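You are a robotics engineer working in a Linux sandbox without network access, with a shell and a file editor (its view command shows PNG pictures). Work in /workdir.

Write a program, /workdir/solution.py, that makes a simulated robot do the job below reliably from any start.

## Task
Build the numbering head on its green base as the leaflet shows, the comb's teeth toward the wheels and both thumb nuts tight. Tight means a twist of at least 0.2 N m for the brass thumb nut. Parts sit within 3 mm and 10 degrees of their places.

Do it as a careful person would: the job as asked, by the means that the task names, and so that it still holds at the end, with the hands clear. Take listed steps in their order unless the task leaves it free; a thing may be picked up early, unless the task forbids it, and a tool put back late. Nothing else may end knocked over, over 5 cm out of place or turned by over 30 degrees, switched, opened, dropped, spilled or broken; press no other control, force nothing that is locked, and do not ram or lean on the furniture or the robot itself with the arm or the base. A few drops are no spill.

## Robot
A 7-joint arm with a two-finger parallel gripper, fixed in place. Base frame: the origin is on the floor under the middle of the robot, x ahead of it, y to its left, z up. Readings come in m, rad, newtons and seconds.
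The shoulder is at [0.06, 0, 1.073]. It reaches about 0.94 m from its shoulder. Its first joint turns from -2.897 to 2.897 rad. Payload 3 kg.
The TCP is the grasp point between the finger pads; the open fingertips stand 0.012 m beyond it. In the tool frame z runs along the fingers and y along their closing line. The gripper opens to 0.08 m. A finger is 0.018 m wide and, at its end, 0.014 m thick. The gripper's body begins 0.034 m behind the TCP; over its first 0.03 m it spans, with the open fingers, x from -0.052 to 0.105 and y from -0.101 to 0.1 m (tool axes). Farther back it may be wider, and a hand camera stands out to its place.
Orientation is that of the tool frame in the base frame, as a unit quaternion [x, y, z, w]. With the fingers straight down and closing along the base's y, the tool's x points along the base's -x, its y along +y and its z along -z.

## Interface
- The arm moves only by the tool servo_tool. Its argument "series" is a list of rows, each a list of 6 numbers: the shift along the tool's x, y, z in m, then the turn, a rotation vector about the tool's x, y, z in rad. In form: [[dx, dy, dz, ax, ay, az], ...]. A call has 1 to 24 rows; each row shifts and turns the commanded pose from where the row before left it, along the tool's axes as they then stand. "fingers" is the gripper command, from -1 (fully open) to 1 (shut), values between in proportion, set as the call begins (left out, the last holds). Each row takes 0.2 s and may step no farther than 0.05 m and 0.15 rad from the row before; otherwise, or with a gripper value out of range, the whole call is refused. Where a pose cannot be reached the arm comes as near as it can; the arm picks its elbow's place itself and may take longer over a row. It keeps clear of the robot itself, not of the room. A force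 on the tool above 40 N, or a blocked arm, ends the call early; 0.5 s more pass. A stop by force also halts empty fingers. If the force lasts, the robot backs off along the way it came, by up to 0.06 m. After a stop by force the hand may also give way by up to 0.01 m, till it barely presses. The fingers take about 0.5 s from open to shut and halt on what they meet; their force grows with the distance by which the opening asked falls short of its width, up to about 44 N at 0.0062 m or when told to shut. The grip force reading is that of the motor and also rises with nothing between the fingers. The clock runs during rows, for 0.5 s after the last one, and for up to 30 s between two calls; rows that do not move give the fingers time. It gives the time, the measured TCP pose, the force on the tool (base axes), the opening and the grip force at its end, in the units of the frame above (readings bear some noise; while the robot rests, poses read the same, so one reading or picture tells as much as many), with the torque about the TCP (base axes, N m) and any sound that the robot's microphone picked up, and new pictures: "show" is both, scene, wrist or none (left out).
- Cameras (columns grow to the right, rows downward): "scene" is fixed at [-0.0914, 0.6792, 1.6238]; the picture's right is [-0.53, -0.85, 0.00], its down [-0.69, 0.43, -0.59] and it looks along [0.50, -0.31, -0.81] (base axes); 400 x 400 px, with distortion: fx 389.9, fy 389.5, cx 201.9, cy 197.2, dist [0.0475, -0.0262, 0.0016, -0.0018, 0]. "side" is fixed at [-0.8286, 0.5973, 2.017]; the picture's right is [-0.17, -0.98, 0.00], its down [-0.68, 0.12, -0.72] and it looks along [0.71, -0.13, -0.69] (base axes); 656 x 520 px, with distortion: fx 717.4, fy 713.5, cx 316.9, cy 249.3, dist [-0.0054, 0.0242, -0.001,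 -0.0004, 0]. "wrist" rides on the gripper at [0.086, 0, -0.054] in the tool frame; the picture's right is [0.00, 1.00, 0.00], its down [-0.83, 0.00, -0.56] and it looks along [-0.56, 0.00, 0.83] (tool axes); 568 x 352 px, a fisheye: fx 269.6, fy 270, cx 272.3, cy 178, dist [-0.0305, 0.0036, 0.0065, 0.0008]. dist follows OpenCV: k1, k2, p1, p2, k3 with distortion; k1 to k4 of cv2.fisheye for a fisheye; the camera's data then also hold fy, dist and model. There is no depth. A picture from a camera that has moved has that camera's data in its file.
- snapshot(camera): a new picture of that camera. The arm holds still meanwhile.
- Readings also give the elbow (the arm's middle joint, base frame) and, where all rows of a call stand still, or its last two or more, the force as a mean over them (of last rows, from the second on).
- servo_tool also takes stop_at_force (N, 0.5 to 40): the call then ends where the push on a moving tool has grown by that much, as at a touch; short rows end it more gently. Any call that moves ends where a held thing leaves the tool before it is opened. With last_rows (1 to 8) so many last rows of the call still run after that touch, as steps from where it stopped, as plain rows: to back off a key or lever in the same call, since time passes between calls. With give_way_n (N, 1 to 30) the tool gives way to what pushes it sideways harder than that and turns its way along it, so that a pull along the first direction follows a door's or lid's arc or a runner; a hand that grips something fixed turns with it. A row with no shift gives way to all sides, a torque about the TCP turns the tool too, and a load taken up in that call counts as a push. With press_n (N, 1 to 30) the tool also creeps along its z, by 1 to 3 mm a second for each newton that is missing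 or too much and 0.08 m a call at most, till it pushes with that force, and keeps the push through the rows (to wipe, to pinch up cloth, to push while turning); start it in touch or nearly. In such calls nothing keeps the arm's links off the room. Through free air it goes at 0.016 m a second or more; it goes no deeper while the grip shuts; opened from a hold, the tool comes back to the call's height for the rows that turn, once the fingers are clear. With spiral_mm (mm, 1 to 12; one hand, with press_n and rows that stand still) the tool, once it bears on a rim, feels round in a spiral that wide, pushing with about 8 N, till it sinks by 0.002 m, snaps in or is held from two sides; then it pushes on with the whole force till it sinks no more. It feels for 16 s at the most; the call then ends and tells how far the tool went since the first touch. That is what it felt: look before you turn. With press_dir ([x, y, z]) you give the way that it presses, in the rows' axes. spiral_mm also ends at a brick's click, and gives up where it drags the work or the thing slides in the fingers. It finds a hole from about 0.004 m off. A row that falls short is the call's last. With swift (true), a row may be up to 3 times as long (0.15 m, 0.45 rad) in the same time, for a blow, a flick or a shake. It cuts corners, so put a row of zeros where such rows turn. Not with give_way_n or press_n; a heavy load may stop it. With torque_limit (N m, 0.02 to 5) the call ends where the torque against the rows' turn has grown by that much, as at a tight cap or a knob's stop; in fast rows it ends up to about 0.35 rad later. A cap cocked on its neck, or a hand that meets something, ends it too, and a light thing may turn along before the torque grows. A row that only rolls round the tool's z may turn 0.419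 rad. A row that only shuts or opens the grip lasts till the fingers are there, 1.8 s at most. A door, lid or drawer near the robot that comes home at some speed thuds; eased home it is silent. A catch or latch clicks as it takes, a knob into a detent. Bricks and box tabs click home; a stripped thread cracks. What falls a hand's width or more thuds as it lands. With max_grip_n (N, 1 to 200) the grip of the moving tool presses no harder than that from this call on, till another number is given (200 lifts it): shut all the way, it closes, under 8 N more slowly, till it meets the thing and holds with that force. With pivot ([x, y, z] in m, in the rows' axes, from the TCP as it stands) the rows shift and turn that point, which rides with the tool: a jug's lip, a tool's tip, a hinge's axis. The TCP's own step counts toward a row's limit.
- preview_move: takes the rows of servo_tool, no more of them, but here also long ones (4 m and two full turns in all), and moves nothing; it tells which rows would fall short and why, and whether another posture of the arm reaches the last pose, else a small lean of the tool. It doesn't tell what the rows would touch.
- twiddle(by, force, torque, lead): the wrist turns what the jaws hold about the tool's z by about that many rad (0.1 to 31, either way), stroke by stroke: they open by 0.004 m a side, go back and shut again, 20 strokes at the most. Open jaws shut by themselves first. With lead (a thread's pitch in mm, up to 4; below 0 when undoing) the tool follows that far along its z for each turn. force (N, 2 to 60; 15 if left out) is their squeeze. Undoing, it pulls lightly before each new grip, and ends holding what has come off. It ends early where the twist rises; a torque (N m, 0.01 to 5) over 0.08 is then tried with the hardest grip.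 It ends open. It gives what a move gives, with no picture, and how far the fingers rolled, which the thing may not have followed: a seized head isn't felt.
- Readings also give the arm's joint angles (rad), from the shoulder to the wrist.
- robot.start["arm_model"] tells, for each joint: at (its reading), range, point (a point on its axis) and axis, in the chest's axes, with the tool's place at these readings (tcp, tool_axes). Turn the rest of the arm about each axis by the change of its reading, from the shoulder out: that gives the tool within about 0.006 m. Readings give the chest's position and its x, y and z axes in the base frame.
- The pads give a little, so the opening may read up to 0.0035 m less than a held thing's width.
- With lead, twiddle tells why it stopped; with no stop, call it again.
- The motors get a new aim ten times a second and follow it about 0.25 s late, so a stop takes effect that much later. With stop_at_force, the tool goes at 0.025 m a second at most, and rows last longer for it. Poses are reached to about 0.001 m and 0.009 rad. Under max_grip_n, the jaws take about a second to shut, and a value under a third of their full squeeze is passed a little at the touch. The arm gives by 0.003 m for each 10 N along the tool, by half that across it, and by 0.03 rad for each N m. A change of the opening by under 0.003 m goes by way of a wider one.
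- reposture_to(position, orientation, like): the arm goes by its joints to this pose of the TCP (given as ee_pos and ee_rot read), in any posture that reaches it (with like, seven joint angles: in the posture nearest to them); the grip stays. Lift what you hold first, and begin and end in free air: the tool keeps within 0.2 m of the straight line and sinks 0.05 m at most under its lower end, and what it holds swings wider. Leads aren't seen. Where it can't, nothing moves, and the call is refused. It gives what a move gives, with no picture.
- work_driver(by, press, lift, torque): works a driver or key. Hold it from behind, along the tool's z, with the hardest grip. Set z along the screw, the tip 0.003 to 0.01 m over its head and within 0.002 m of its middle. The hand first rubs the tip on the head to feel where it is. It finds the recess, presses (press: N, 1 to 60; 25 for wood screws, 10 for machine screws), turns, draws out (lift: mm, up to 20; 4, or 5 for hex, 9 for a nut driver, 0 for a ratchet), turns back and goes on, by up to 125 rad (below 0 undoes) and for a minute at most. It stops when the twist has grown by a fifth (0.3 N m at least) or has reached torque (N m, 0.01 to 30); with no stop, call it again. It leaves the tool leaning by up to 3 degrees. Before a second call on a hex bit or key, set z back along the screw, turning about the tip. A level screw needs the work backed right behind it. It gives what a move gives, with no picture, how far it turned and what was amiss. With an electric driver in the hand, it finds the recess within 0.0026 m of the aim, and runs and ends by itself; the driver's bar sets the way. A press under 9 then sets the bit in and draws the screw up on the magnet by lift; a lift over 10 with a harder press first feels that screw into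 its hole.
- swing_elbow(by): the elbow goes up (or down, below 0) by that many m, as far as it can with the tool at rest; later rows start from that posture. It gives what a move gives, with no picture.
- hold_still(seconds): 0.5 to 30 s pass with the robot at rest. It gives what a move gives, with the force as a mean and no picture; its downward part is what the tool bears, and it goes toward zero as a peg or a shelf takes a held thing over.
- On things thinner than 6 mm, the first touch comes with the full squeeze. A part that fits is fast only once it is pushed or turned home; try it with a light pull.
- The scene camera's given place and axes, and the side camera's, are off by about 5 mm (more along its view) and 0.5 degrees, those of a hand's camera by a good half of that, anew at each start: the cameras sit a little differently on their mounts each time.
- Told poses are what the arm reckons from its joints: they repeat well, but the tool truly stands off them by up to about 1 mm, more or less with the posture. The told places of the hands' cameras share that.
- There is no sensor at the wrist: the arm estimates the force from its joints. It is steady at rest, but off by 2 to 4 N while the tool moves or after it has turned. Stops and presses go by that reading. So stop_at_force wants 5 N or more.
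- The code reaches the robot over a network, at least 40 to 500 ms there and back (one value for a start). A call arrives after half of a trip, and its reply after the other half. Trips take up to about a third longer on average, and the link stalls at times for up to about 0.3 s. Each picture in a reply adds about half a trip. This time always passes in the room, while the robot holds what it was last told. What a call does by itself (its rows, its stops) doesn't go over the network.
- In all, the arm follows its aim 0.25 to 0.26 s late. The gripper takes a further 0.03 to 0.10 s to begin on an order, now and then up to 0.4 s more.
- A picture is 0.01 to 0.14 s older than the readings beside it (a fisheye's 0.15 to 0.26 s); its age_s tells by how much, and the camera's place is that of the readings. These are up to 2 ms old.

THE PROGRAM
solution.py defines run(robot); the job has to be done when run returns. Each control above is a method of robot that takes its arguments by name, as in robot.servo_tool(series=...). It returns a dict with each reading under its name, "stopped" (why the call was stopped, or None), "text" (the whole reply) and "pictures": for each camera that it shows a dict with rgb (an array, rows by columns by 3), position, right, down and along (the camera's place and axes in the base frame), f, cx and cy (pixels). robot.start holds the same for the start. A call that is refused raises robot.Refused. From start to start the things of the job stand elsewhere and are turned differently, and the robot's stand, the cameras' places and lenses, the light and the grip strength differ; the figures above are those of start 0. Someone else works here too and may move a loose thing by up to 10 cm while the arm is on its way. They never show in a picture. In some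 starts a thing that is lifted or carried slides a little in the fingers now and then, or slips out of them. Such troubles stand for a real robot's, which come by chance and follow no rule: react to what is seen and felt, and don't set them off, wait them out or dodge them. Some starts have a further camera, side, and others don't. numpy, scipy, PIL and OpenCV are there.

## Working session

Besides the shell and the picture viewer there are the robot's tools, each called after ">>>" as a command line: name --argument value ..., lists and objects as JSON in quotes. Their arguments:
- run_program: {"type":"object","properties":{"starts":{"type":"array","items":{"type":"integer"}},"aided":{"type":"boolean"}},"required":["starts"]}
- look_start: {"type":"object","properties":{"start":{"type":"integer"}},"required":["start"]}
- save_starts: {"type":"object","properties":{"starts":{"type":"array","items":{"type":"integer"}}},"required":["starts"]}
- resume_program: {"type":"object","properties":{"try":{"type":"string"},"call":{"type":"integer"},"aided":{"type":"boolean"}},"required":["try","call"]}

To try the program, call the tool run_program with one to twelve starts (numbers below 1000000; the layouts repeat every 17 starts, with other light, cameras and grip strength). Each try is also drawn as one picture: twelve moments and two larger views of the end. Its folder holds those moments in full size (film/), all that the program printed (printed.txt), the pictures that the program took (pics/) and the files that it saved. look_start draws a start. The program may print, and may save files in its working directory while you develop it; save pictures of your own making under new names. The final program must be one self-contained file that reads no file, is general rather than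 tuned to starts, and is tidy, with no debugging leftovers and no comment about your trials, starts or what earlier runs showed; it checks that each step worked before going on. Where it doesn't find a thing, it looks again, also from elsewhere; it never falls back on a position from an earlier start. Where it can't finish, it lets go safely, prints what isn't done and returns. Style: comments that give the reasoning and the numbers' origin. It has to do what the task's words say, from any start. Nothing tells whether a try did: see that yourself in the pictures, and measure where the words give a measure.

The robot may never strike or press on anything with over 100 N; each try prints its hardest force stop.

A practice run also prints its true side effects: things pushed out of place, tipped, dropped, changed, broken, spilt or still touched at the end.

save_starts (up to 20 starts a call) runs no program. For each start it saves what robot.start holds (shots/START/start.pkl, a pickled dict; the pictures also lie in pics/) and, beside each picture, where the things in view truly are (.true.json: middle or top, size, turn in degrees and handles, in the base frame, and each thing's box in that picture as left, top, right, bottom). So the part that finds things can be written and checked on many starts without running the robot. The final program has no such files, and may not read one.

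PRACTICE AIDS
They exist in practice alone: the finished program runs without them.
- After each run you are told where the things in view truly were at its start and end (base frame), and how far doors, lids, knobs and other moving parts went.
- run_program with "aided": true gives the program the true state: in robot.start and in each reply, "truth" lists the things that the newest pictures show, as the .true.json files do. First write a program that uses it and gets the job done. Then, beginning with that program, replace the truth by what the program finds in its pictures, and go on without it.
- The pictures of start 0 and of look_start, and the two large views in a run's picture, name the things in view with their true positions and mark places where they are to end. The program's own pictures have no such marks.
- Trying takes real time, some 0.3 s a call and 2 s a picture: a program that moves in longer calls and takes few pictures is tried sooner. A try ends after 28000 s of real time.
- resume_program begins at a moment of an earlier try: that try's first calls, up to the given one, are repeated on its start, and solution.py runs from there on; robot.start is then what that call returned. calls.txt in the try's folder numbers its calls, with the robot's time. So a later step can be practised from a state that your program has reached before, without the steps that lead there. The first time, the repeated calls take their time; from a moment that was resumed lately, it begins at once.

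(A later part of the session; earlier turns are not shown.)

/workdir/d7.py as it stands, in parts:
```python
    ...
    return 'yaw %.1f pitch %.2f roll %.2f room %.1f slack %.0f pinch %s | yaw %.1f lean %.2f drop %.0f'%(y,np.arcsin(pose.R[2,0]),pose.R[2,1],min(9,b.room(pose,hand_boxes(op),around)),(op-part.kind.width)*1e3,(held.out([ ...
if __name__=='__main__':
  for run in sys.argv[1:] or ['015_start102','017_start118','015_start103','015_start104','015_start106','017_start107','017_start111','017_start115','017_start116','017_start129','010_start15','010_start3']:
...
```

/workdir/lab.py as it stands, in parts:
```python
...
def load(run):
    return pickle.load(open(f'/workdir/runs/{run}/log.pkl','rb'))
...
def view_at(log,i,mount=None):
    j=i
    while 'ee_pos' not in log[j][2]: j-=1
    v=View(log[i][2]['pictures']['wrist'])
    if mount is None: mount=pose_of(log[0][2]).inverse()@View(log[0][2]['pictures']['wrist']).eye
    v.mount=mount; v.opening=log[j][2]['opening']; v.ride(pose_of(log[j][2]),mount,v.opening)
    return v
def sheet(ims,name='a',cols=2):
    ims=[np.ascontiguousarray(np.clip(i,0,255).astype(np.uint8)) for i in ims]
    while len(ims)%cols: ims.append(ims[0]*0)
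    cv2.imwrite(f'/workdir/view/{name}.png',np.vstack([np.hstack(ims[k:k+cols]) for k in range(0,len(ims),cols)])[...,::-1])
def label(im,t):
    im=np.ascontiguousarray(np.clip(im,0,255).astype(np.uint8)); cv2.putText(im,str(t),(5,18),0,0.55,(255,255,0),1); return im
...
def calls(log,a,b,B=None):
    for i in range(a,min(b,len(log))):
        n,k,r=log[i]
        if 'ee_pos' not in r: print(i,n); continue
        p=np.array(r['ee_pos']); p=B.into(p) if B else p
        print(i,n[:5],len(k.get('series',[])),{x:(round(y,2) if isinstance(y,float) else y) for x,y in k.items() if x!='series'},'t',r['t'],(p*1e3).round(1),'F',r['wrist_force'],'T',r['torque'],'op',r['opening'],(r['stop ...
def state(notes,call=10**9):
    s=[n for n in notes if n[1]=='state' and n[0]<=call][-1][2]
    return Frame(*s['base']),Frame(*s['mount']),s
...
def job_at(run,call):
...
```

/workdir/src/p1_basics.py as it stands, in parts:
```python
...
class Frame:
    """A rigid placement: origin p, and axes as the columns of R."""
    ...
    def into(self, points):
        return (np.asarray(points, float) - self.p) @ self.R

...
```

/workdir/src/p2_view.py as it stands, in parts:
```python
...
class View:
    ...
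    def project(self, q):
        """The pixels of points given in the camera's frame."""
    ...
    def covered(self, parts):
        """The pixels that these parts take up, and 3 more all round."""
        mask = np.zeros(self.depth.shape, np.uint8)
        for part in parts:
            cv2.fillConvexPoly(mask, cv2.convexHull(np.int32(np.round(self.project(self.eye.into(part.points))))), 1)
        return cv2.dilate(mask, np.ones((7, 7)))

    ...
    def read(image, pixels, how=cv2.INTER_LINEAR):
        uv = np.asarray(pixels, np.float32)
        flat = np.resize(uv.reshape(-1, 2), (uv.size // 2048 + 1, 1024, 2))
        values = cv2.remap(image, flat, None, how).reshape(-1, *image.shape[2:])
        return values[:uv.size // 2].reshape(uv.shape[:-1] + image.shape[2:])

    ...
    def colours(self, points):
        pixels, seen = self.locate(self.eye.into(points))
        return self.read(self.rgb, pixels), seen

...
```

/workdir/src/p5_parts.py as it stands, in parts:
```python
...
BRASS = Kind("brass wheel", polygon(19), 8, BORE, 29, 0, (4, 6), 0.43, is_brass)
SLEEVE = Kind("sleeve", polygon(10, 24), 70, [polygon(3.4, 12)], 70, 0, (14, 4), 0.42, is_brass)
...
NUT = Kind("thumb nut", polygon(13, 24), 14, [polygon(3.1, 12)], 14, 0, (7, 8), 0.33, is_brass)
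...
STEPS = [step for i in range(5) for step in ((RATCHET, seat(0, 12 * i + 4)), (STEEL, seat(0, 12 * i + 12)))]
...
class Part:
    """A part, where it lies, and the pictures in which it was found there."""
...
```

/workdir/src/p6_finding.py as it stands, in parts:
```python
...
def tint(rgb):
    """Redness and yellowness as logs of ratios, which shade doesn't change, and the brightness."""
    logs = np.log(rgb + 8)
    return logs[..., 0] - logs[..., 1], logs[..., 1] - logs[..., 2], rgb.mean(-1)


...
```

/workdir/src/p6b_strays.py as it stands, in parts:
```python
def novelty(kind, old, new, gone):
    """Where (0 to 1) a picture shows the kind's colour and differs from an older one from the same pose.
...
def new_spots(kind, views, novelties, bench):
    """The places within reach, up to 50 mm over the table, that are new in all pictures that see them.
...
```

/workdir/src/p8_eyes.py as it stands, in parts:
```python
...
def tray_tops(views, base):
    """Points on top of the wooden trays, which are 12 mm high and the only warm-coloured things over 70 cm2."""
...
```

```bash
cd /workdir; for s in 151 146; do echo == $s; grep -v "base sup\|  found\|stock\|seat sup" runs/018_start$s/dev.txt | cut -c1-170 | awk '!seen[$1$2$3$4$5$6]++' | head -70; done; echo; tail -12 runs/018_start142/dev.txt | cut -c1-200; grep -l "leaves\|left the" runs/*/calls.txt; cat > r1.py <<'E'
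exec(open('/workdir/lab.py').read())
import os
for d in sorted(glob.glob('runs/*/log.pkl')):
    run=d.split('/')[1]
    if run[:3] in('017','018'): continue
    try: L=pickle.load(open(d,'rb'))
    except Exception as e: continue
    log=L[0] if isinstance(L,tuple) else L
    n=0
    for i,(nm,k,r) in enumerate(log):
        if r.get('stopped') and ('left' in r['stopped'] or 'slip' in r['stopped'] or 'leav' in r['stopped']): print(run,i,r['t'],r['stopped'][:90])
E
python3 r1.py
```

```text
== 151
base 0.18993481993675232 [0.43 0.53 0.77]
calibrated [437.09 535.34 768.44] [ 85.68  -0.08 -51.13] [0.76 0.77 0.8  0.65 0.76 0.81 0.82 0.81 0.74]
leaflet [ 0.02 -0.26  0.1 ] [-0.75 -0.44  0.5 ]
STEP 10 black ratchet call 18
 hover black ratchet sup 0.53 [-0.3   1.08  0.64] err [-0.3 -0.6 -0.6] tilt 0
 pick black ratchet yaw -0.88 pitch 0.00 roll 0.00 spare 251 open 0.05 pinch [-0.  0.  6.] call 20
INJECT at [-80.06  40.43  88.84] bottom 117 share 0.72
TROUBLE black ratchet it slipped out of the fingers call 26 None
   NEW black ratchet [543. 426. 742.] yaw -62.0 tilt 180 call 29
  spots [0.6  0.3  0.21 0.13 0.09 0.08]
  inspect black ratchet [-152.    4.  -27.] sup 0.58 True tilt 178 err [-0.7 -0.9 -0.5] tilt 180 call 45
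 hover black ratchet sup 0.55 [-0.14  1.08  0.57] err [ 0.3 -0.2 -0.6] tilt 0
 pick black ratchet yaw -0.60 pitch 0.00 roll 0.00 spare 237 open 0.05 pinch [-0. -0.  6.] call 47
 hand sup 0.63 [ 0.2   0.31 -0.53] [-0.1  -0.22  0.98] err [ 0.1  0.2 -0.1] tilt 2 op 0.0292
 thread True depth 35.9 drop 48 F [-3.2, 0.4, -1.7] yaw -0.21
STEP 11 steel wheel call 59
 hover steel wheel sup 0.73 [0.01 0.43 1.02] err [-0.7 -1.  -0.1] tilt 0
 pick steel wheel yaw -0.78 pitch 0.00 roll 0.00 spare 140 open 0.058 pinch [-0.  0.  6.] call 61
INJECT at [103.41  43.91  93.58] bottom 120 share 0.56
TROUBLE steel wheel it slipped out of the fingers call 67 None
   NEW steel number wheel [334. 581. 744.] yaw 96.0 tilt 0 call 70
  spots [0.55 0.17 0.05]
  inspect steel wheel [108.  48. -27.] sup 0.80 True tilt 1 err [ 0.1 -0.4 -0.3] tilt 0 call 86
 hover steel wheel sup 0.66 [-0.15  0.21 -0.07] err [-0.1 -0.2 -0.4] tilt 0
 pick steel wheel yaw -1.73 pitch -0.00 roll -0.01 spare 137 open 0.058 pinch [ 0.05 -0.01 10.05] call 89
 hand sup 0.70 [-0.74  0.18  0.04] [-0.03 -0.82  0.  ] err [-0.  -0.2 -0.6] tilt 1 op 0.0371
 thread True depth 42.2 drop 38 F [-1.7, 0.4, -0.7] yaw -0.44
STEP 12 black ratchet call 99
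 hover black ratchet sup 0.55 [0.01 0.81 0.58] err [-0.1 -0.2 -0.6] tilt 0
 pick black ratchet yaw -0.93 pitch 0.00 roll 0.00 spare 216 open 0.05 pinch [-0. -0.  6.] call 101
INJECT at [-95.08  45.96  63.48] bottom 91 share 0.45
   NEW black ratchet [468. 438. 742.] yaw -41.0 tilt 0 call 110
  spots [0.57 0.23 0.18 0.12 0.12 0.12]
  inspect black ratchet [-92.  48. -27.] sup 0.50 True tilt 3 err [-0.5 -0.8 -0.4] tilt 0 call 126
 hover black ratchet sup 0.46 [0.21 0.32 0.06] err [-0.3 -0.5 -0.3] tilt 0
 pick black ratchet yaw -0.51 pitch -0.04 roll -0.01 spare 190 open 0.05 pinch [ 0.75 -0.03  9.8 ] call 128
   short stopped in row 3: the force on the tool changed by as much as was asked; the commanded pose now lies on the row's line, as far along as the tool got [ -0.54  -0.
TROUBLE black ratchet the fingers met something on the way down call 129 None
  spots [0.53 0.2  0.15 0.11 0.1  0.09]
  inspect black ratchet [-92.  52. -27.] sup 0.49 True tilt 4 err [-0.5 -0.9 -0.4] tilt 0 call 143
 hover black ratchet sup 0.44 [-0.01  0.58  0.14] err [-0.5 -0.3 -0.3] tilt 0
 pick black ratchet yaw 0.14 pitch -0.07 roll -0.01 spare 191 open 0.05 pinch [ 1.21 -0.03  9.8 ] call 145
 hand sup 0.67 [-0.09  0.43  0.14] [-0.04  3.74  0.23] err [-0.9 -0.2 -1.1] tilt 4 op 0.0292
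 hand sup 0.67 [ 0.21  0.03 -0.21] [-0.03  0.05  0.13] err [-0.2 -0.3 -1. ] tilt 0 op 0.0292
 thread True depth 40.6 drop 32 F [0.3, -0.1, -1.9] yaw -0.22
STEP 13 sleeve call 159
 hover sleeve sup 0.90 [ 0.48 -0.23  1.4 ] err [-0.2 -0.8 -0.1] tilt 0
 pick sleeve yaw -0.73 pitch -0.79 roll 0.00 spare 5 open 0.0399 pinch [-0.  0.  4.] call 161
INJECT at [-11.93 -14.49 149.43] bottom 143 share 0.91
TROUBLE sleeve it slipped out of the fingers call 168 None
   NEW brass sleeve [523. 661. 749.] yaw -161.0 tilt 90 call 171
  spots [0.34 0.29 0.23 0.19 0.15]
  inspect sleeve [200. 100. -15.] sup 0.42 True tilt 90 err [-313.5  -51.9    0.7] tilt 90 call 187
TROUBLE sleeve no grip on it is within reach and clear of other things call 187 None
END t 456.6 cpu 103
== 146
base 0.19593556225299835 [0.37 0.39 0.77]
calibrated [366.18 394.56 769.02] [ 85.47  -0.75 -55.98] [0.76 0.79 0.76 0.67 0.78 0.81 0.83 0.82 0.78]
leaflet [-0.11 -0.25  0.1 ] [-0.64 -0.59  0.5 ]
STEP 10 black ratchet call 18
 hover black ratchet sup 0.64 [0.25 0.5  0.37] err [-0.4 -0.2 -0.5] tilt 0
 pick black ratchet yaw -0.51 pitch 0.00 roll 0.00 spare 450 open 0.0499 pinch [0. 0. 6.] call 20
   short stopped in row 2: the held thing left the tool; the commanded pose is now the measured one [138.9   32.98  81.15   0.18  -0.85 393.01] [-1.1, -0.1, 0.3] [0.967, 
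INJECT at [-73.26 172.07  15.82] bottom 44 share 0.78
TROUBLE black ratchet it slipped out of the fingers call 26 None
  spots [0.69 0.1 ]
  inspect black ratchet [-76. 172. -15.] sup 0.58 True tilt 1 err [ 0.3 -0.5 -0.1] tilt 0 call 45
 hover black ratchet sup 0.60 [0.02 0.5  0.03] err [ 0.3  0.  -0.1] tilt 0
 pick black ratchet yaw -0.63 pitch -0.02 roll -0.01 spare 453 open 0.0499 pinch [0. 0. 6.] call 47
 hand sup 0.61 [ 0.34  0.06 -0.33] [-0.06  1.11  0.54] err [ 0.2 -0.1 -0.2] tilt 2 op 0.0291
 thread True depth 35.6 drop 48 F [-0.1, 0.7, -0.2] yaw -0.27
STEP 11 steel wheel call 57
 hover steel wheel sup 0.82 [0.05 0.23 0.25] err [ 0.  -0.5 -0.3] tilt 0
 pick steel wheel yaw -0.96 pitch 0.00 roll 0.00 spare 331 open 0.058 pinch [0. 0. 6.] call 59
INJECT at [86.9  58.79 75.3 ] bottom 101 share 0.63
TROUBLE steel wheel it slipped out of the fingers call 65 None
   NEW steel number wheel [245. 411. 744.] yaw 101.0 tilt 180 call 68
  spots [0.59 0.1  0.07 0.05]
  inspect steel wheel [ 96.  76. -27.] sup 0.79 True tilt 1 err [-0.5 -0.3 -0.5] tilt 180 call 84
 hover steel wheel sup 0.74 [-0.23  0.25  0.11] err [-0.7 -0.1 -0.4] tilt 180
 pick steel wheel yaw -1.02 pitch -0.01 roll -0.01 spare 325 open 0.0573 pinch [ 0.09 -0.   10.05] call 87
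 hand sup 0.74 [-0.42 -0.    0.16] [-0.04 -0.32  0.  ] err [-0.5  0.2 -0.2] tilt 178 op 0.0369
 thread True depth 41.8 drop 38 F [-0.3, -0.9, 0.7] yaw -0.39
   NEW steel number wheel [366. 394. 778.] yaw 124.0 tilt 180 call 97
STEP 12 black ratchet call 97
 hover black ratchet sup 0.57 [0.23 0.88 0.49] err [-0.2  0.4 -0.5] tilt 0
 pick black ratchet yaw -0.72 pitch 0.00 roll 0.00 spare 442 open 0.0499 pinch [0. 0. 6.] call 99
INJECT at [-126.21  159.06   21.37] bottom 49 share 0.11
   NEW black ratchet [343. 196. 759.] yaw -18.0 tilt 22 call 109
  spots [0.73 0.22 0.2  0.15 0.14 0.11]
  inspect black ratchet [-124.  160.  -15.] sup 0.58 True tilt 22 err [-0.1 -0.2 -0.4] tilt 22 call 119
 hover black ratchet sup 0.59 [-0.14  0.16  0.18] err [-0.2 -0.  -0.2] tilt 22
 pick black ratchet yaw -0.52 pitch 0.50 roll -0.13 spare 340 open 0.0499 pinch [-7.45 -0.15 11.  ] call 122
 hand sup 0.50 [1.86 0.16 0.25] [ 1.21 -0.17 -9.1 ] err [ 0.4 -0.3 -0.4] tilt 1 op 0.026
 thread True depth 37.7 drop 34 F [0.6, -0.6, -0.2] yaw -1.76
STEP 13 sleeve call 132
 hover sleeve sup 0.90 [-0.21 -0.04  0.6 ] err [-0.2 -0.1  0.7] tilt 0
 pick sleeve yaw -0.82 pitch 0.00 roll 0.00 spare 196 open 0.04 pinch [0. 0. 4.] call 134
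INJECT at [-10.54 -17.04 139.75] bottom 133 share 0.83
TROUBLE sleeve it slipped out of the fingers call 141 None
   NEW brass sleeve [448. 470. 749.] yaw 48.0 tilt 90 call 144
  spots [0.31 0.3  0.23 0.22]
  inspect sleeve [  -8. -116.  -27.] sup 0.52 True tilt 90 err [-0.4 -0.3  0.8] tilt 90 call 160
TROUBLE sleeve no grip on it is within reach and clear of other things call 160 None
END t 380.8 cpu 125

 hand sup 0.80 [ 0.95  0.07 -1.38] [-0.02 -0.44  0.  ] err [1.  0.8 1.2] tilt 1 op 0.0258
  base sup 0.71 [-0.26  0.42  1.  ] -0.3
   short stopped in row 3: the force on the tool changed by as much as was asked; the commanded pose now lies on the row's line, as far along as the tool got [ 0.23 -0.14 -6.44  0.61 -3.59 -1.58] [0.0
 thread False depth -0.4 drop 2 F [0.0, -0.5, -1.9] yaw 2.32
   short stopped in row 5: the force on the tool changed by as much as was asked; the commanded pose now lies on the row's line, as far along as the tool got [-0.   -0.03  8.    1.98 -0.28 -0.  ] [0.6
  turned, sank 0.6 caught True rose 0.0 [0.6, 1.1, -0.3]
  base sup 0.71 [ 0.67 -1.11  0.65] 0.0
 seat sup 0.47 [-0.25 -0.5   7.06] True err [0.9 0.4 0.8] tilt 0 t 843.8
 twiddle None 19.199 7 [(0.856, 116.0)] t 914.2
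  base sup 0.75 [-0.14  1.16  0.68] -0.0
 seat sup 0.49 [0.12 0.41 4.69] True err [0.5 0.4 1.4] tilt 0 t 916.9
END t 919.7 cpu 77
013_start3 41 752.1 it turns too hard, or the strokes slip, at about 0.29 N m
013_start3 45 770.2 it turns too hard, or the strokes slip, at about 0.27 N m
013_start3 49 795.5 it turns too hard, or the strokes slip, at about 0.34 N m
015_start104 144 288.6 stopped in row 11: the held thing left the tool; the commanded pose is now the measured on
015_start106 217 391.0 stopped in row 3: the held thing left the tool; the commanded pose is now the measured one
```

```bash
cd /workdir; cat > r2.py <<'E'
exec(open('/workdir/lab.py').read())
for run,c in (('015_start104',144),('015_start106',217),('018_start146',24)):
    log,notes=load(run); B,M,s=state(notes,c); print(run); calls(log,c-4,c+3,B)
print()
for run,a,b in (('018_start136',125,134),('018_start142',150,158),('018_start151',126,131)):
    log,notes=load(run); B,M,s=state(notes,a); print(run); calls(log,a,b,B)
E
python3 r2.py; grep -n "limit at 40" runs/018*/calls.txt runs/018*/dev.txt | cut -c1-330
```

```text
015_start104
140 snapshot
141 servo 7 {'stop_at_force': 9} t 282.4 [196.5  19.2   1.5] F [-0.9, -0.3, 1.0] T [0.13, 0.0, 0.06] op 0.058  
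142 servo 2 {'fingers': 1.0} t 283.9 [196.8  19.2   1.6] F [-1.1, -0.1, 1.0] T [0.14, -0.07, 0.07] op 0.0372  
143 servo 2 {} t 285.3 [197.1  18.6  16.2] F [-0.1, -0.3, -1.2] T [0.14, 0.04, 0.03] op 0.0372  
144 servo 11 {} t 288.6 [ -1.2   1.3 107.6] F [-3.2, 0.1, 0.6] T [-0.11, -0.4, 0.07] op 0.0 stopped in row 11: the held thing left 
145 servo 2 {'fingers': -0.25} t 290.2 [ -1.    1.4 107.7] F [-3.2, 0.3, 0.5] T [-0.09, -0.38, 0.06] op 0.0499  
146 servo 5 {} t 292.1 [ -0.9   1.6 137.5] F [-0.8, 0.4, 0.9] T [-0.2, -0.12, -0.08] op 0.0499  
015_start106
213 servo 24 {'press_n': 5} t 384.9 [-43.4  -0.8  97.3] F [-5.9, -2.7, 3.0] T [0.15, -0.5, -0.35] op 0.0263  
214 servo 6 {'press_n': 5} t 386.9 [-43.8  -0.5  97.1] F [-9.8, -1.0, 4.5] T [-0.28, -0.64, -0.48] op 0.0263  
215 servo 3 {'stop_at_force': 6} t 388.3 [-43.8  -0.5  97.1] F [1.0, 0.5, -5.0] T [0.09, 0.01, -0.02] op 0.0263  
216 servo 3 {} t 389.7 [-44.    1.  104.6] F [-2.6, -1.9, -16.4] T [0.11, -0.03, -0.09] op 0.0257  
217 servo 24 {} t 391.0 [-43.5  -3.6 132.2] F [-0.5, -1.3, -1.7] T [0.25, -0.2, -0.1] op 0.0 stopped in row 3: the held thing left  
218 servo 2 {'fingers': 0.05} t 392.4 [-43.2  -3.3 131.7] F [-0.2, -1.0, -1.5] T [0.19, -0.16, -0.11] op 0.038  
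219 servo 5 {} t 394.1 [-43.3  -2.9 161.7] F [1.5, -0.5, 0.4] T [0.17, -0.03, -0.22] op 0.038  
018_start146
20 snapshot
21 servo 7 {'stop_at_force': 9} t 41.8 [-73.5 172.1   0.3] F [-0.7, -0.8, 1.4] T [0.21, -0.24, -0.11] op 0.0499  
22 servo 2 {'fingers': 1.0, 'max_grip_n': 200} t 43.0 [-73.4 172.2   0.1] F [-0.6, -0.9, 3.9] T [0.27, -0.22, -0.12] op 0.0291  
23 servo 2 {} t 43.9 [-73.7 172.6  14.9] F [-0.6, -0.2, 0.6] T [0.03, -0.19, -0.13] op 0.0298  
24 servo 6 {} t 45.1 [-73.2 171.6  22.4] F [-1.1, -0.1, 0.3] T [-0.12, -0.22, -0.2] op 0.0 stopped in row 2: the held thing left  
25 servo 7 {'fingers': 0.06} t 47.3 [  0.5   0.5 105.5] F [-1.3, -1.0, 1.6] T [0.07, 0.01, -0.02] op 0.0381  
26 servo 2 {'fingers': 1.0, 'max_grip_n': 200} t 48.5 [  0.7   0.8 105.5] F [-0.8, -0.9, 1.3] T [0.08, 0.02, -0.09] op 0.0  

018_start136
125 servo 21 {'fingers': -0.24} t 253.8 [-70.8  29.1  32.7] F [-1.6, -1.1, 0.8] T [-0.29, -0.39, -0.05] op 0.0496  
126 snapshot
127 servo 6 {'stop_at_force': 9} t 256.5 [-69.6  27.7  10.8] F [0.4, 0.0, -1.0] T [0.02, -0.05, 0.17] op 0.0496 stopped in row 6: the force on the too 
128 servo 2 {'fingers': 1.0, 'max_grip_n': 200} t 258.4 [-69.5  27.8  10.8] F [0.6, 0.7, -1.1] T [-0.05, -0.09, 0.2] op 0.0256  
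129 servo 2 {} t 259.6 [-69.6  28.   25.7] F [-0.1, 0.0, -0.2] T [-0.05, -0.1, 0.08] op 0.0256  
130 servo 8 {} t 262.3 [  1.5  -0.7 114. ] F [-0.5, -0.5, -1.0] T [0.07, -0.04, 0.03] op 0.0256  
131 snapshot
132 servo 8 {} t 265.6 [ -4.7   2.8 115.2] F [-0.6, 1.2, -1.1] T [-0.02, -0.11, 0.1] op 0.0256  
133 snapshot
018_start142
150 servo 24 {'fingers': -0.24} t 291.5 [-200.7   72.8   73.5] F [0.7, -0.9, -0.4] T [0.15, -0.14, 0.2] op 0.0498  
151 servo 13 {'fingers': -0.24} t 294.9 [-198.6   74.5   18.2] F [0.3, -1.6, 0.2] T [0.07, -0.18, 0.38] op 0.0498  
152 snapshot
153 servo 6 {'stop_at_force': 9} t 297.2 [-198.6   73.9   -4.5] F [0.3, 1.3, 3.7] T [-0.33, 0.11, 0.03] op 0.0498  
154 servo 2 {'fingers': 1.0, 'max_grip_n': 200} t 298.6 [-198.5   74.    -4.5] F [0.0, 1.3, 0.2] T [-0.22, 0.02, 0.02] op 0.0293  
155 servo 2 {} t 299.7 [-198.3   74.1   10.3] F [-0.8, 1.2, -1.7] T [-0.14, 0.01, -0.13] op 0.0293  
156 servo 22 {} t 305.1 [ -0.1   0.4 110.3] F [-0.1, 1.5, -0.7] T [0.12, 0.26, -0.49] op 0.0293  
157 snapshot
018_start151
126 snapshot
127 servo 24 {'fingers': -0.24} t 255.9 [-91.2  47.3   7.6] F [-1.3, -0.6, 2.8] T [-0.01, -0.23, -0.01] op 0.05  
128 snapshot
129 servo 6 {'stop_at_force': 9} t 257.8 [-91.2  47.6   7.6] F [-0.7, -1.2, 1.0] T [0.14, 0.06, 0.13] op 0.05 stopped in row 3: the force on the too 
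130 servo 2 {'fingers': -0.25, 'max_grip_n': 200} t 258.9 [-91.2  47.5   7.6] F [-0.1, -1.2, 0.6] T [0.2, 0.06, 0.14] op 0.05  
runs/018_start136/dev.txt:83:   short stopped in row 6: the force on the tool passed its limit at 40 N (the readings are from after the stop); the commanded pose is now the measured one [-0.65 -0.01 -0.43  1.78  0.18 -0.41] [0.4, 0.0, -1.0] [0.045, 0.576, 0.621, 2.32, 1.136, 0.162, -2.238]
```

```bash
cd /workdir; cat > r3.py <<'E'
exec(open('/workdir/lab.py').read())
log,notes=load('018_start142'); B,M,s=state(notes)
for i,(n,k,r) in enumerate(log):
    if r.get('stopped') and '40 N' in r['stopped']: calls(log,i-2,i+2,B)
print([ (t['name'],t['size']) for t in log[0][2]['truth']][:40])
print(log[0][2]['arm_model']['range'])
ims=[]
for run,c in (('018_start136',45),('018_start136',85),('018_start136',220),('018_start146',160),('018_start151',171),('018_start142',355)):
    log,notes=load(run); ims.append(label(log[c][2]['pictures']['wrist']['rgb'],f'{run} {c}'))
sheet(ims)
E
python3 r3.py; cat runs/018_start142/printed.txt | head -30
```

```text
42 snapshot
43 servo 6 {'stop_at_force': 9} t 91.4 [-140.    73.1   -5.3] F [1.1, 2.0, 0.8] T [-0.01, -0.05, -0.05] op 0.04  
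44 servo 2 {'fingers': 1.0, 'max_grip_n': 200} t 92.4 [-140.    73.4   -4.8] F [0.5, 0.1, 3.3] T [-0.02, 0.07, -0.02] op 0.026 stopped in row 1: the force on the too 
45 servo 2 {} t 93.7 [-139.6   72.8   10.2] F [1.8, 1.8, 0.9] T [-0.05, 0.05, -0.01] op 0.026  
[('black ratchet', [0.031, 0.027, 0.004]), ('steel number wheel', [0.038, 0.036, 0.008]), ('black ratchet', [0.031, 0.027, 0.004]), ('steel number wheel', [0.038, 0.036, 0.008]), ('black ratchet', [0.031, 0.027, 0.004]), ('steel number wheel', [0.038, 0.036, 0.008]), ('black ratchet', [0.031, 0.027, 0.004]), ('steel number wheel', [0.038, 0.036, 0.008]), ('black ratchet', [0.031, 0.027, 0.004]), ('steel number wheel', [0.038, 0.036, 0.008]), ('brass letter wheel', [0.038, 0.036, 0.008]), ('blue pawl comb', [0.032, 0.02, 0.07]), ('brass sleeve', [0.02, 0.02, 0.07]), ('red top plate', [0.116, 0.032, 0.006]), ('brass thumb nut', [0.027, 0.027, 0.014]), ('brass thumb nut', [0.027, 0.027, 0.014])]
[[-2.86234, 2.86234], [-1.72788, 1.72788], [-2.86234, 2.86234], [0.10472, 3.03687], [-2.86234, 2.86234], [-0.57596, 3.12414], [-3.64774, 2.07694]]
black ratchet: it slipped out of the fingers
steel wheel: it slipped out of the fingers
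black ratchet: it slipped out of the fingers
sleeve: it slipped out of the fingers
comb: it slipped out of the fingers
top plate: it slipped out of the fingers
thumb nut: it is no longer where it was
thumb nut: it slipped out of the fingers
The numbering head is built and both thumb nuts are tight.
```

View /workdir/view/a.png

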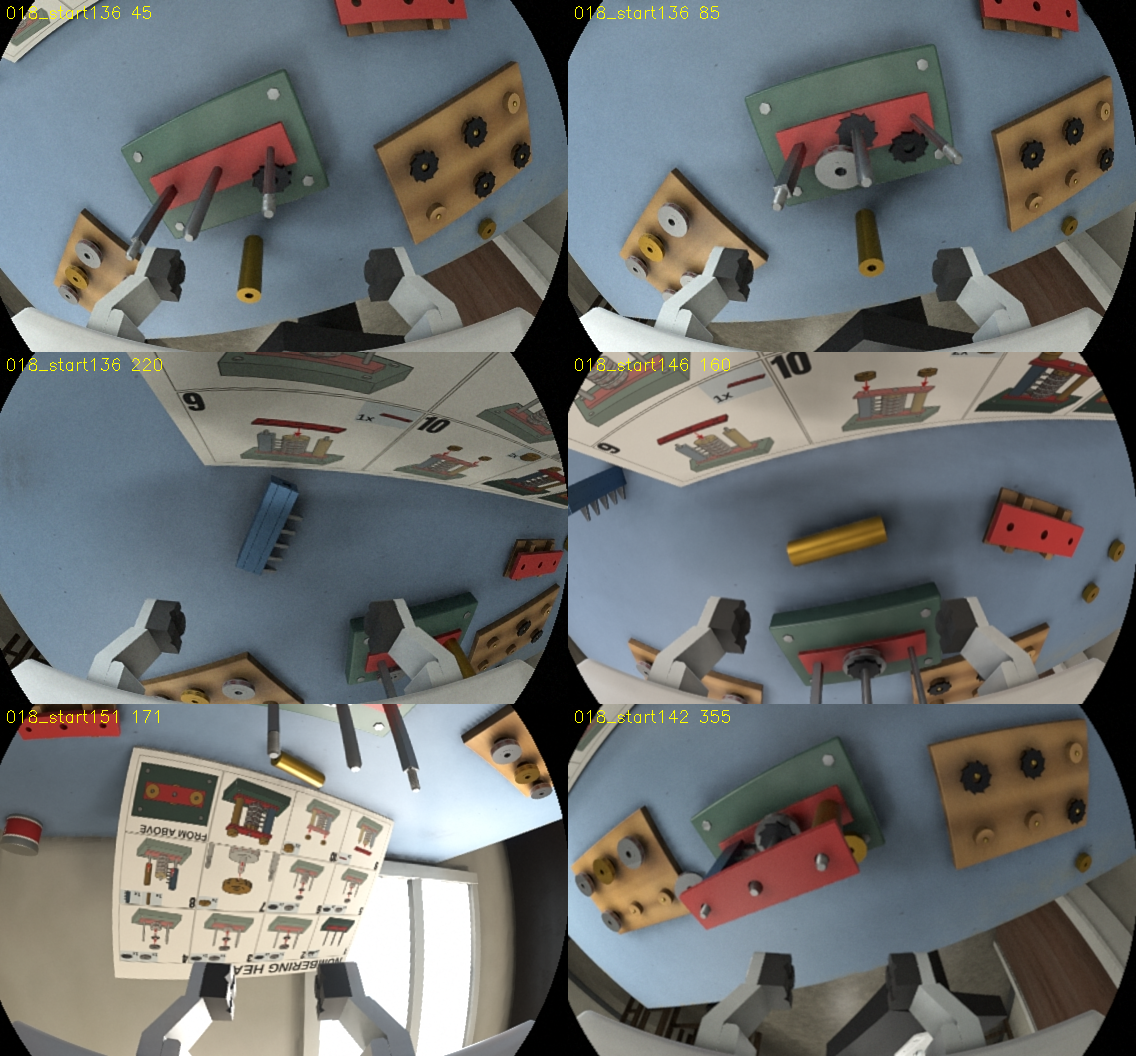

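```bash
cd /workdir; cat d0.py; cat d8.py; cat d9.py; cat ed.py; python3 - <<'E'
import json,glob
for f in glob.glob('shots/0/pics/*.true.json')[:1]:
    for t in json.load(open(f)) if isinstance(json.load(open(f)),list) else json.load(open(f)).get('things',[]):
        if 'ratchet' not in t['name'] and 'wheel' not in t['name']: print(t)
E
```

```text
exec(open('/workdir/lab.py').read())
KINDS={k.name:k for k,_ in STEPS}
DROPS=[f'017_start{s}' for s in (107,111,115,116,118,119,123,129)]
def samples():
    for run in DROPS:
        log,notes=load(run)
        for n in notes:
            if n[1]=='drop' and n[3]:
                B,M,s=state(notes,n[4]); idx=[i for i in range(n[4],n[0]+1) if log[i][0]=='snapshot']
                yield dict(run=run,kind=KINDS[n[2]],t=n[3],call=n[4],origin=n[5],fell=n[6],B=B,M=M,s=s,log=log,idx=idx)
def crop(v,c,half=45,zoom=2):
    p=v.project(v.eye.into(c)); M=np.float32([[zoom,0,(half-p[0])*zoom],[0,zoom,(half-p[1])*zoom]])
    return cv2.warpAffine(v.rgb,M,(int(2*half*zoom),)*2,flags=cv2.INTER_CUBIC)
exec(open('/workdir/d0.py').read())
S=list(samples()); ims=[]
s=S[23]; P=[Frame(*f) for n,f in [n for n in load(s['run'])[1] if n[1]=='state'][0][2]['loose'] if n=='top plate'][0]
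tb=s['B'].p[2]-BASE_HEIGHT
for j in s['idx'][:1]+s['idx'][3:]:
    v=view_at(s['log'],j,s['M'])
    for h in (0,6,16):
        g=top_grid(Frame(at_height(P.p,tb+h*MM),P.R),0.06,0.04,0.0003)
        im=label(255*(v.colours(g)[0]/255)**0.7,'h %d'%h)
        for x in range(-50,51,10):
            for y in range(-30,31,10): cv2.circle(im,(int((x+60)/0.3),int((y+40)/0.3)),1,(0,255,0),-1)
        ims.append(im)
    print(P.into(v.eye.p)*1e3)
sheet(ims,cols=3)
exec(open('/workdir/lab.py').read())
import os
for run in sorted(os.listdir('runs')):
    if run<'010' or run[:3] in('012','013','014','016'): continue
    log,notes=load(run); B,M,s=state(notes,[n[0] for n in notes if n[1]=='state'][0])
    views=[view_at(log,i,M) for i in [i for i,c in enumerate(log) if c[0]=='snapshot'][1:4]]
    grid = top_grid(B.raised(12 * MM - BASE_HEIGHT), 0.55, 0.4, 6 * MM)
    warm, count = 0, 0
    for view in views:
        rgb, seen = view.colours(grid)
        red, yellow, _ = tint(rgb)
        warm, count = warm + seen * (red + yellow > 0.3), count + seen
    blobs = cv2.findContours(np.uint8(warm > 0.7 * count), cv2.RETR_EXTERNAL, cv2.CHAIN_APPROX_SIMPLE)[0]
    print(run,sorted([(int(cv2.contourArea(b)),tuple((B.into(grid[b[:,0,1],b[:,0,0]].mean(0))[:2]*1e3).astype(int).tolist())) for b in blobs if cv2.contourArea(b)>40],reverse=True))
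def sub(f,a,b,n=1):
    f='/workdir/'+f
    s=open(f).read(); assert s.count(a)>=1,(f,a); assert n==0 or s.count(a)==n,(f,a,s.count(a)); open(f,'w').write(s.replace(a,b))
def cut(f,a,b,new):
    """Replaces from the start of a up to the start of b (None: the end)."""
    f='/workdir/'+f
    s=open(f).read(); assert s.count(a)==1,(f,a,s.count(a)); i=s.index(a); j=len(s) if b is None else s.index(b,i+1)
    open(f,'w').write(s[:i]+new+s[j:])
{'name': 'blue pawl comb', 'centre': [0.425, 0.75, 0.775], 'size': [0.032, 0.02, 0.07], 'yaw': 95.0, 'tilt': 0, 'foot_top_z': [0.74, 0.81], 'box': [554, 124, 572, 144]}
{'name': 'brass sleeve', 'centre': [0.361, 0.338, 0.775], 'size': [0.02, 0.02, 0.07], 'yaw': 53.0, 'tilt': 0, 'foot_top_z': [0.74, 0.81], 'box': [468, 71, 501, 97]}
{'name': 'red top plate', 'centre': [0.619, 0.317, 0.759], 'size': [0.116, 0.032, 0.006], 'yaw': -53.0, 'tilt': 0, 'foot_top_z': [0.756, 0.762], 'box': [411, 174, 458, 211]}
{'name': 'brass thumb nut', 'centre': [0.478, 0.072, 0.747], 'size': [0.027, 0.027, 0.014], 'yaw': -31.0, 'tilt': 0, 'foot_top_z': [0.74, 0.754], 'box': [331, 115, 348, 133]}
{'name': 'brass thumb nut', 'centre': [0.698, 0.245, 0.747], 'size': [0.027, 0.027, 0.014], 'yaw': -7.0, 'tilt': 0, 'foot_top_z': [0.74, 0.754], 'box': [391, 213, 403, 224]}
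```

```bash
cd /workdir; cat > r4.py <<'E'
exec(open('/workdir/lab.py').read())
KINDS={k.name:k for k,_ in STEPS}
def search_case(run,n):
    call=n[0]; job,log,notes=job_at(run,call); b=job.bench; kind=KINDS[n[2]]
    gone=[Part(KINDS[k],Frame(p,R)) for k,p,R in n[3]]; b.built=[]; b.loose=[Part(KINDS[k],Frame(p,R)) for k,p,R in n[4]]
    idx=[i for i in range(call+1) if log[i][0]=='snapshot'][-3:]
    return job,kind,gone,[view_at(log,i,job.arm.mount) for i in idx]
if __name__=='__main__':
  ims=[]
  for run,name in (('018_start151','sleeve'),('018_start142','thumb nut')):
    log,notes=load(run)
    n=[n for n in notes if n[1]=='search' and n[2]==name][0]
    job,kind,gone,views=search_case(run,n); b=job.bench
    nov=[novelty(kind,o,v,gone) for o,v in zip(job.first_views,views)]
    spots=new_spots(kind,views,nov,b); print(run,[(b.base.into(s)*1e3).round() for s in spots[:6]])
    for v,x in zip(views,nov):
        im=v.rgb.copy(); im[x>0.5]=(255,0,255)
        for k,s in enumerate(spots[:5]): cv2.putText(im,str(k),tuple(v.project(v.eye.into(s)).astype(int).tolist()),0,0.6,(0,255,0),2)
        ims.append(im)
  sheet([ims[i] for i in (0,3,1,4,2,5)])
E
python3 r4.py
```

```text
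018_start151 [array([200., 100., -15.]), array([-292.,  144.,  -21.]), array([  40., -156.,  -27.]), array([-232.,  108.,  -21.]), array([-176.,   80.,  -21.])]
018_start142 [array([-212., -120.,  -27.]), array([244.,  24., -27.]), array([-56., 144., -21.]), array([-232.,   72.,  -21.]), array([176.,  32., -15.]), array([-168.,   68.,  -21.])]
```

View /workdir/view/a.png

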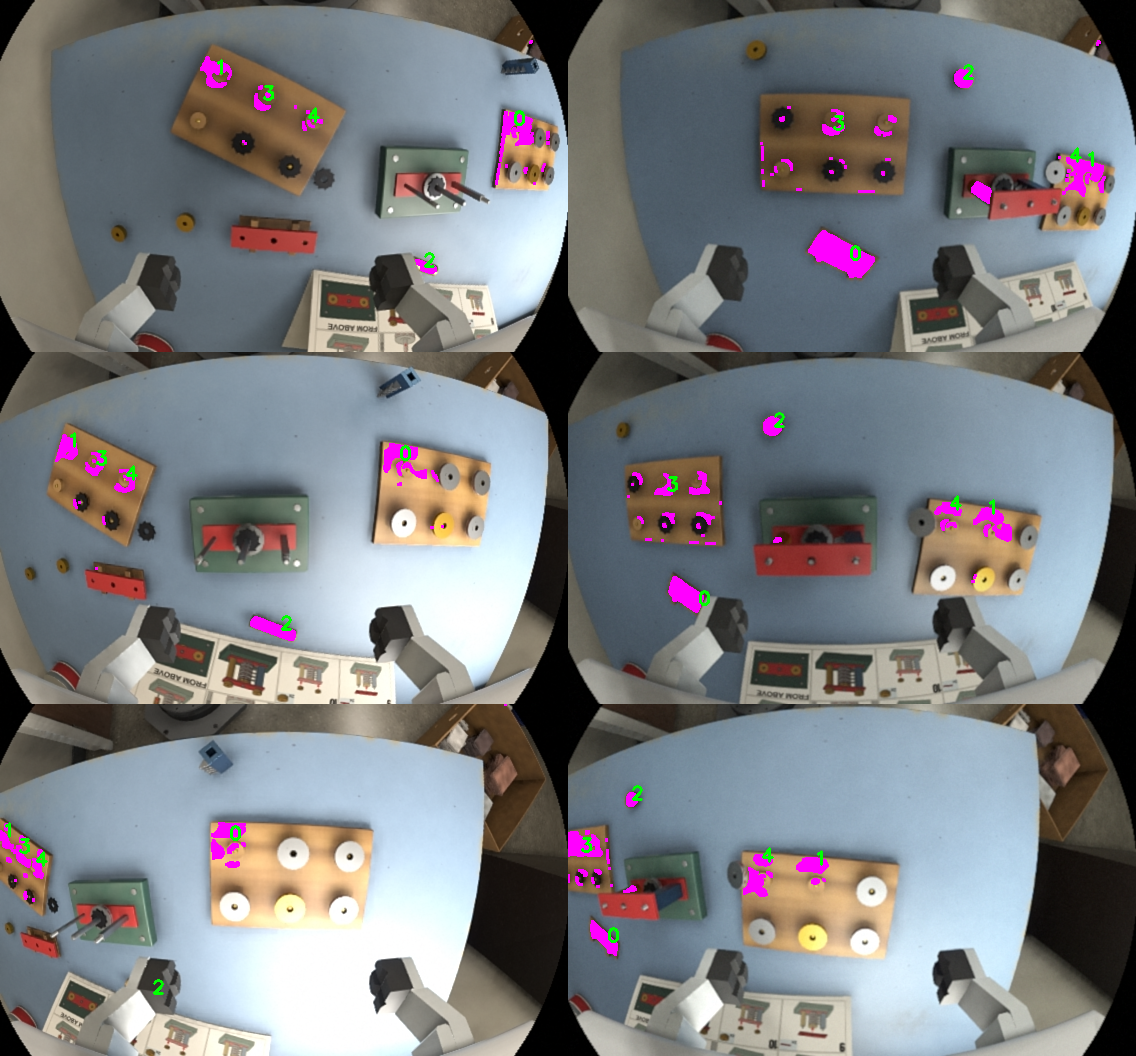

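```bash
cd /workdir; cat > r5.py <<'E'
exec(open('/workdir/lab.py').read())
import os
for run in sorted(os.listdir('runs')):
    if run<'010' or run[:3] in('012','013','014','016'): continue
    log,notes=load(run); c=[n[0] for n in notes if n[1]=='state'][0]
    job,log,notes=job_at(run,c); b=job.bench
    out=[]
    T=tray_tops(job.views,b.base)
    def stat(px):
        r,y,br=tint(px); return np.percentile(r,(10,90)),np.percentile(y,(10,50,90)),np.percentile(y-1.5*r,(10,50,90))
    px=np.concatenate([rgb[seen&(v.read(cv2.dilate(v.covered(b.loose),np.ones((5,5))),v.project(v.eye.into(T)),cv2.INTER_NEAREST)==0)] for v in job.views for rgb,seen in [v.colours(T)]])
    out.append(('wood',*stat(px)[1:]))
    for kind in (SLEEVE,NUT,BRASS):
        px=np.concatenate([v.rgb[(cv2.erode(v.covered([p]),np.ones((9,9)))>0)&(v.depth>1)] for v in job.views for p in b.loose if p.kind is kind])
        out.append((kind.name[:5],*stat(px)[2:]))
    print(run[4:],*[' '.join(map(str,o)) for o in out])
E
python3 r5.py
```

```text
start1 wood [0.2  0.37 0.46] [-0.15 -0.1  -0.04] sleev [0.03 0.35 0.47] thumb [0.01 0.34 0.48] brass [0.04 0.2  0.44]
start15 wood [0.21 0.3  0.35] [-0.03  0.03  0.08] sleev [0.24 0.5  0.64] thumb [0.26 0.51 0.68] brass [0.42 0.59 0.67]
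start27 wood [0.24 0.37 0.43] [-0.07 -0.01  0.05] sleev [0.09 0.32 0.57] thumb [0.11 0.49 0.62] brass [0.32 0.54 0.61]
start3 wood [0.19 0.34 0.42] [-0.05 -0.    0.05] sleev [0.09 0.29 0.52] thumb [0.14 0.46 0.59] brass [0.11 0.25 0.53]
start3 wood [0.2  0.34 0.42] [-0.05 -0.    0.05] sleev [0.09 0.29 0.52] thumb [0.16 0.47 0.6 ] brass [0.11 0.25 0.52]
start102 wood [0.23 0.34 0.46] [-0.05  0.01  0.06] sleev [0.15 0.46 0.63] thumb [0.14 0.47 0.65] brass [0.18 0.44 0.59]
start103 wood [0.25 0.37 0.43] [-0.02  0.03  0.11] sleev [0.22 0.46 0.58] thumb [0.19 0.48 0.65] brass [0.   0.18 0.49]
start104 wood [0.21 0.35 0.42] [-0.08 -0.03  0.02] sleev [0.07 0.27 0.51] thumb [0.1  0.42 0.58] brass [0.36 0.52 0.58]
start106 wood [0.24 0.37 0.46] [-0.09 -0.03  0.03] sleev [0.03 0.3  0.47] thumb [0.12 0.42 0.6 ] brass [0.33 0.49 0.6 ]
start107 wood [0.22 0.38 0.44] [-0.11 -0.06  0.  ] sleev [-0.02  0.31  0.5 ] thumb [0.1  0.41 0.56] brass [0.24 0.44 0.5 ]
start111 wood [0.24 0.31 0.39] [-0.1  -0.05  0.  ] sleev [0.09 0.38 0.54] thumb [0.12 0.43 0.58] brass [0.34 0.51 0.59]
start115 wood [0.29 0.4  0.46] [-0.04  0.01  0.12] sleev [0.12 0.36 0.58] thumb [0.24 0.5  0.64] brass [0.32 0.49 0.6 ]
start116 wood [0.22 0.35 0.44] [-0.06 -0.    0.05] sleev [0.07 0.36 0.48] thumb [0.17 0.47 0.63] brass [0.3  0.5  0.57]
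start118 wood [0.21 0.36 0.44] [-0.05  0.01  0.06] sleev [0.11 0.38 0.58] thumb [0.19 0.5  0.62] brass [0.39 0.56 0.66]
start119 wood [0.24 0.4  0.45] [-0.01  0.06  0.14] sleev [0.15 0.46 0.61] thumb [0.14 0.49 0.65] brass [0.3  0.53 0.61]
start123 wood [0.22 0.32 0.37] [-0.06 -0.01  0.06] sleev [0.13 0.33 0.47] thumb [0.12 0.42 0.56] brass [0.35 0.52 0.59]
start129 wood [0.24 0.32 0.39] [-0.08 -0.02  0.04] sleev [0.06 0.32 0.52] thumb [0.2  0.48 0.62] brass [0.32 0.5  0.55]
start136 wood [0.25 0.36 0.43] [-0.01  0.04  0.09] sleev [0.25 0.51 0.66] thumb [0.27 0.53 0.66] brass [0.42 0.6  0.68]
start142 wood [0.21 0.35 0.42] [-0.04  0.01  0.05] sleev [0.23 0.47 0.64] thumb [0.19 0.51 0.63] brass [0.4  0.55 0.61]
start146 wood [0.29 0.36 0.42] [-0.09 -0.03  0.02] sleev [0.13 0.39 0.58] thumb [0.16 0.48 0.61] brass [0.37 0.52 0.59]
start151 wood [0.26 0.39 0.46] [-0.05 -0.01  0.04] sleev [0.08 0.37 0.49] thumb [0.17 0.47 0.62] brass [0.16 0.36 0.56]
```

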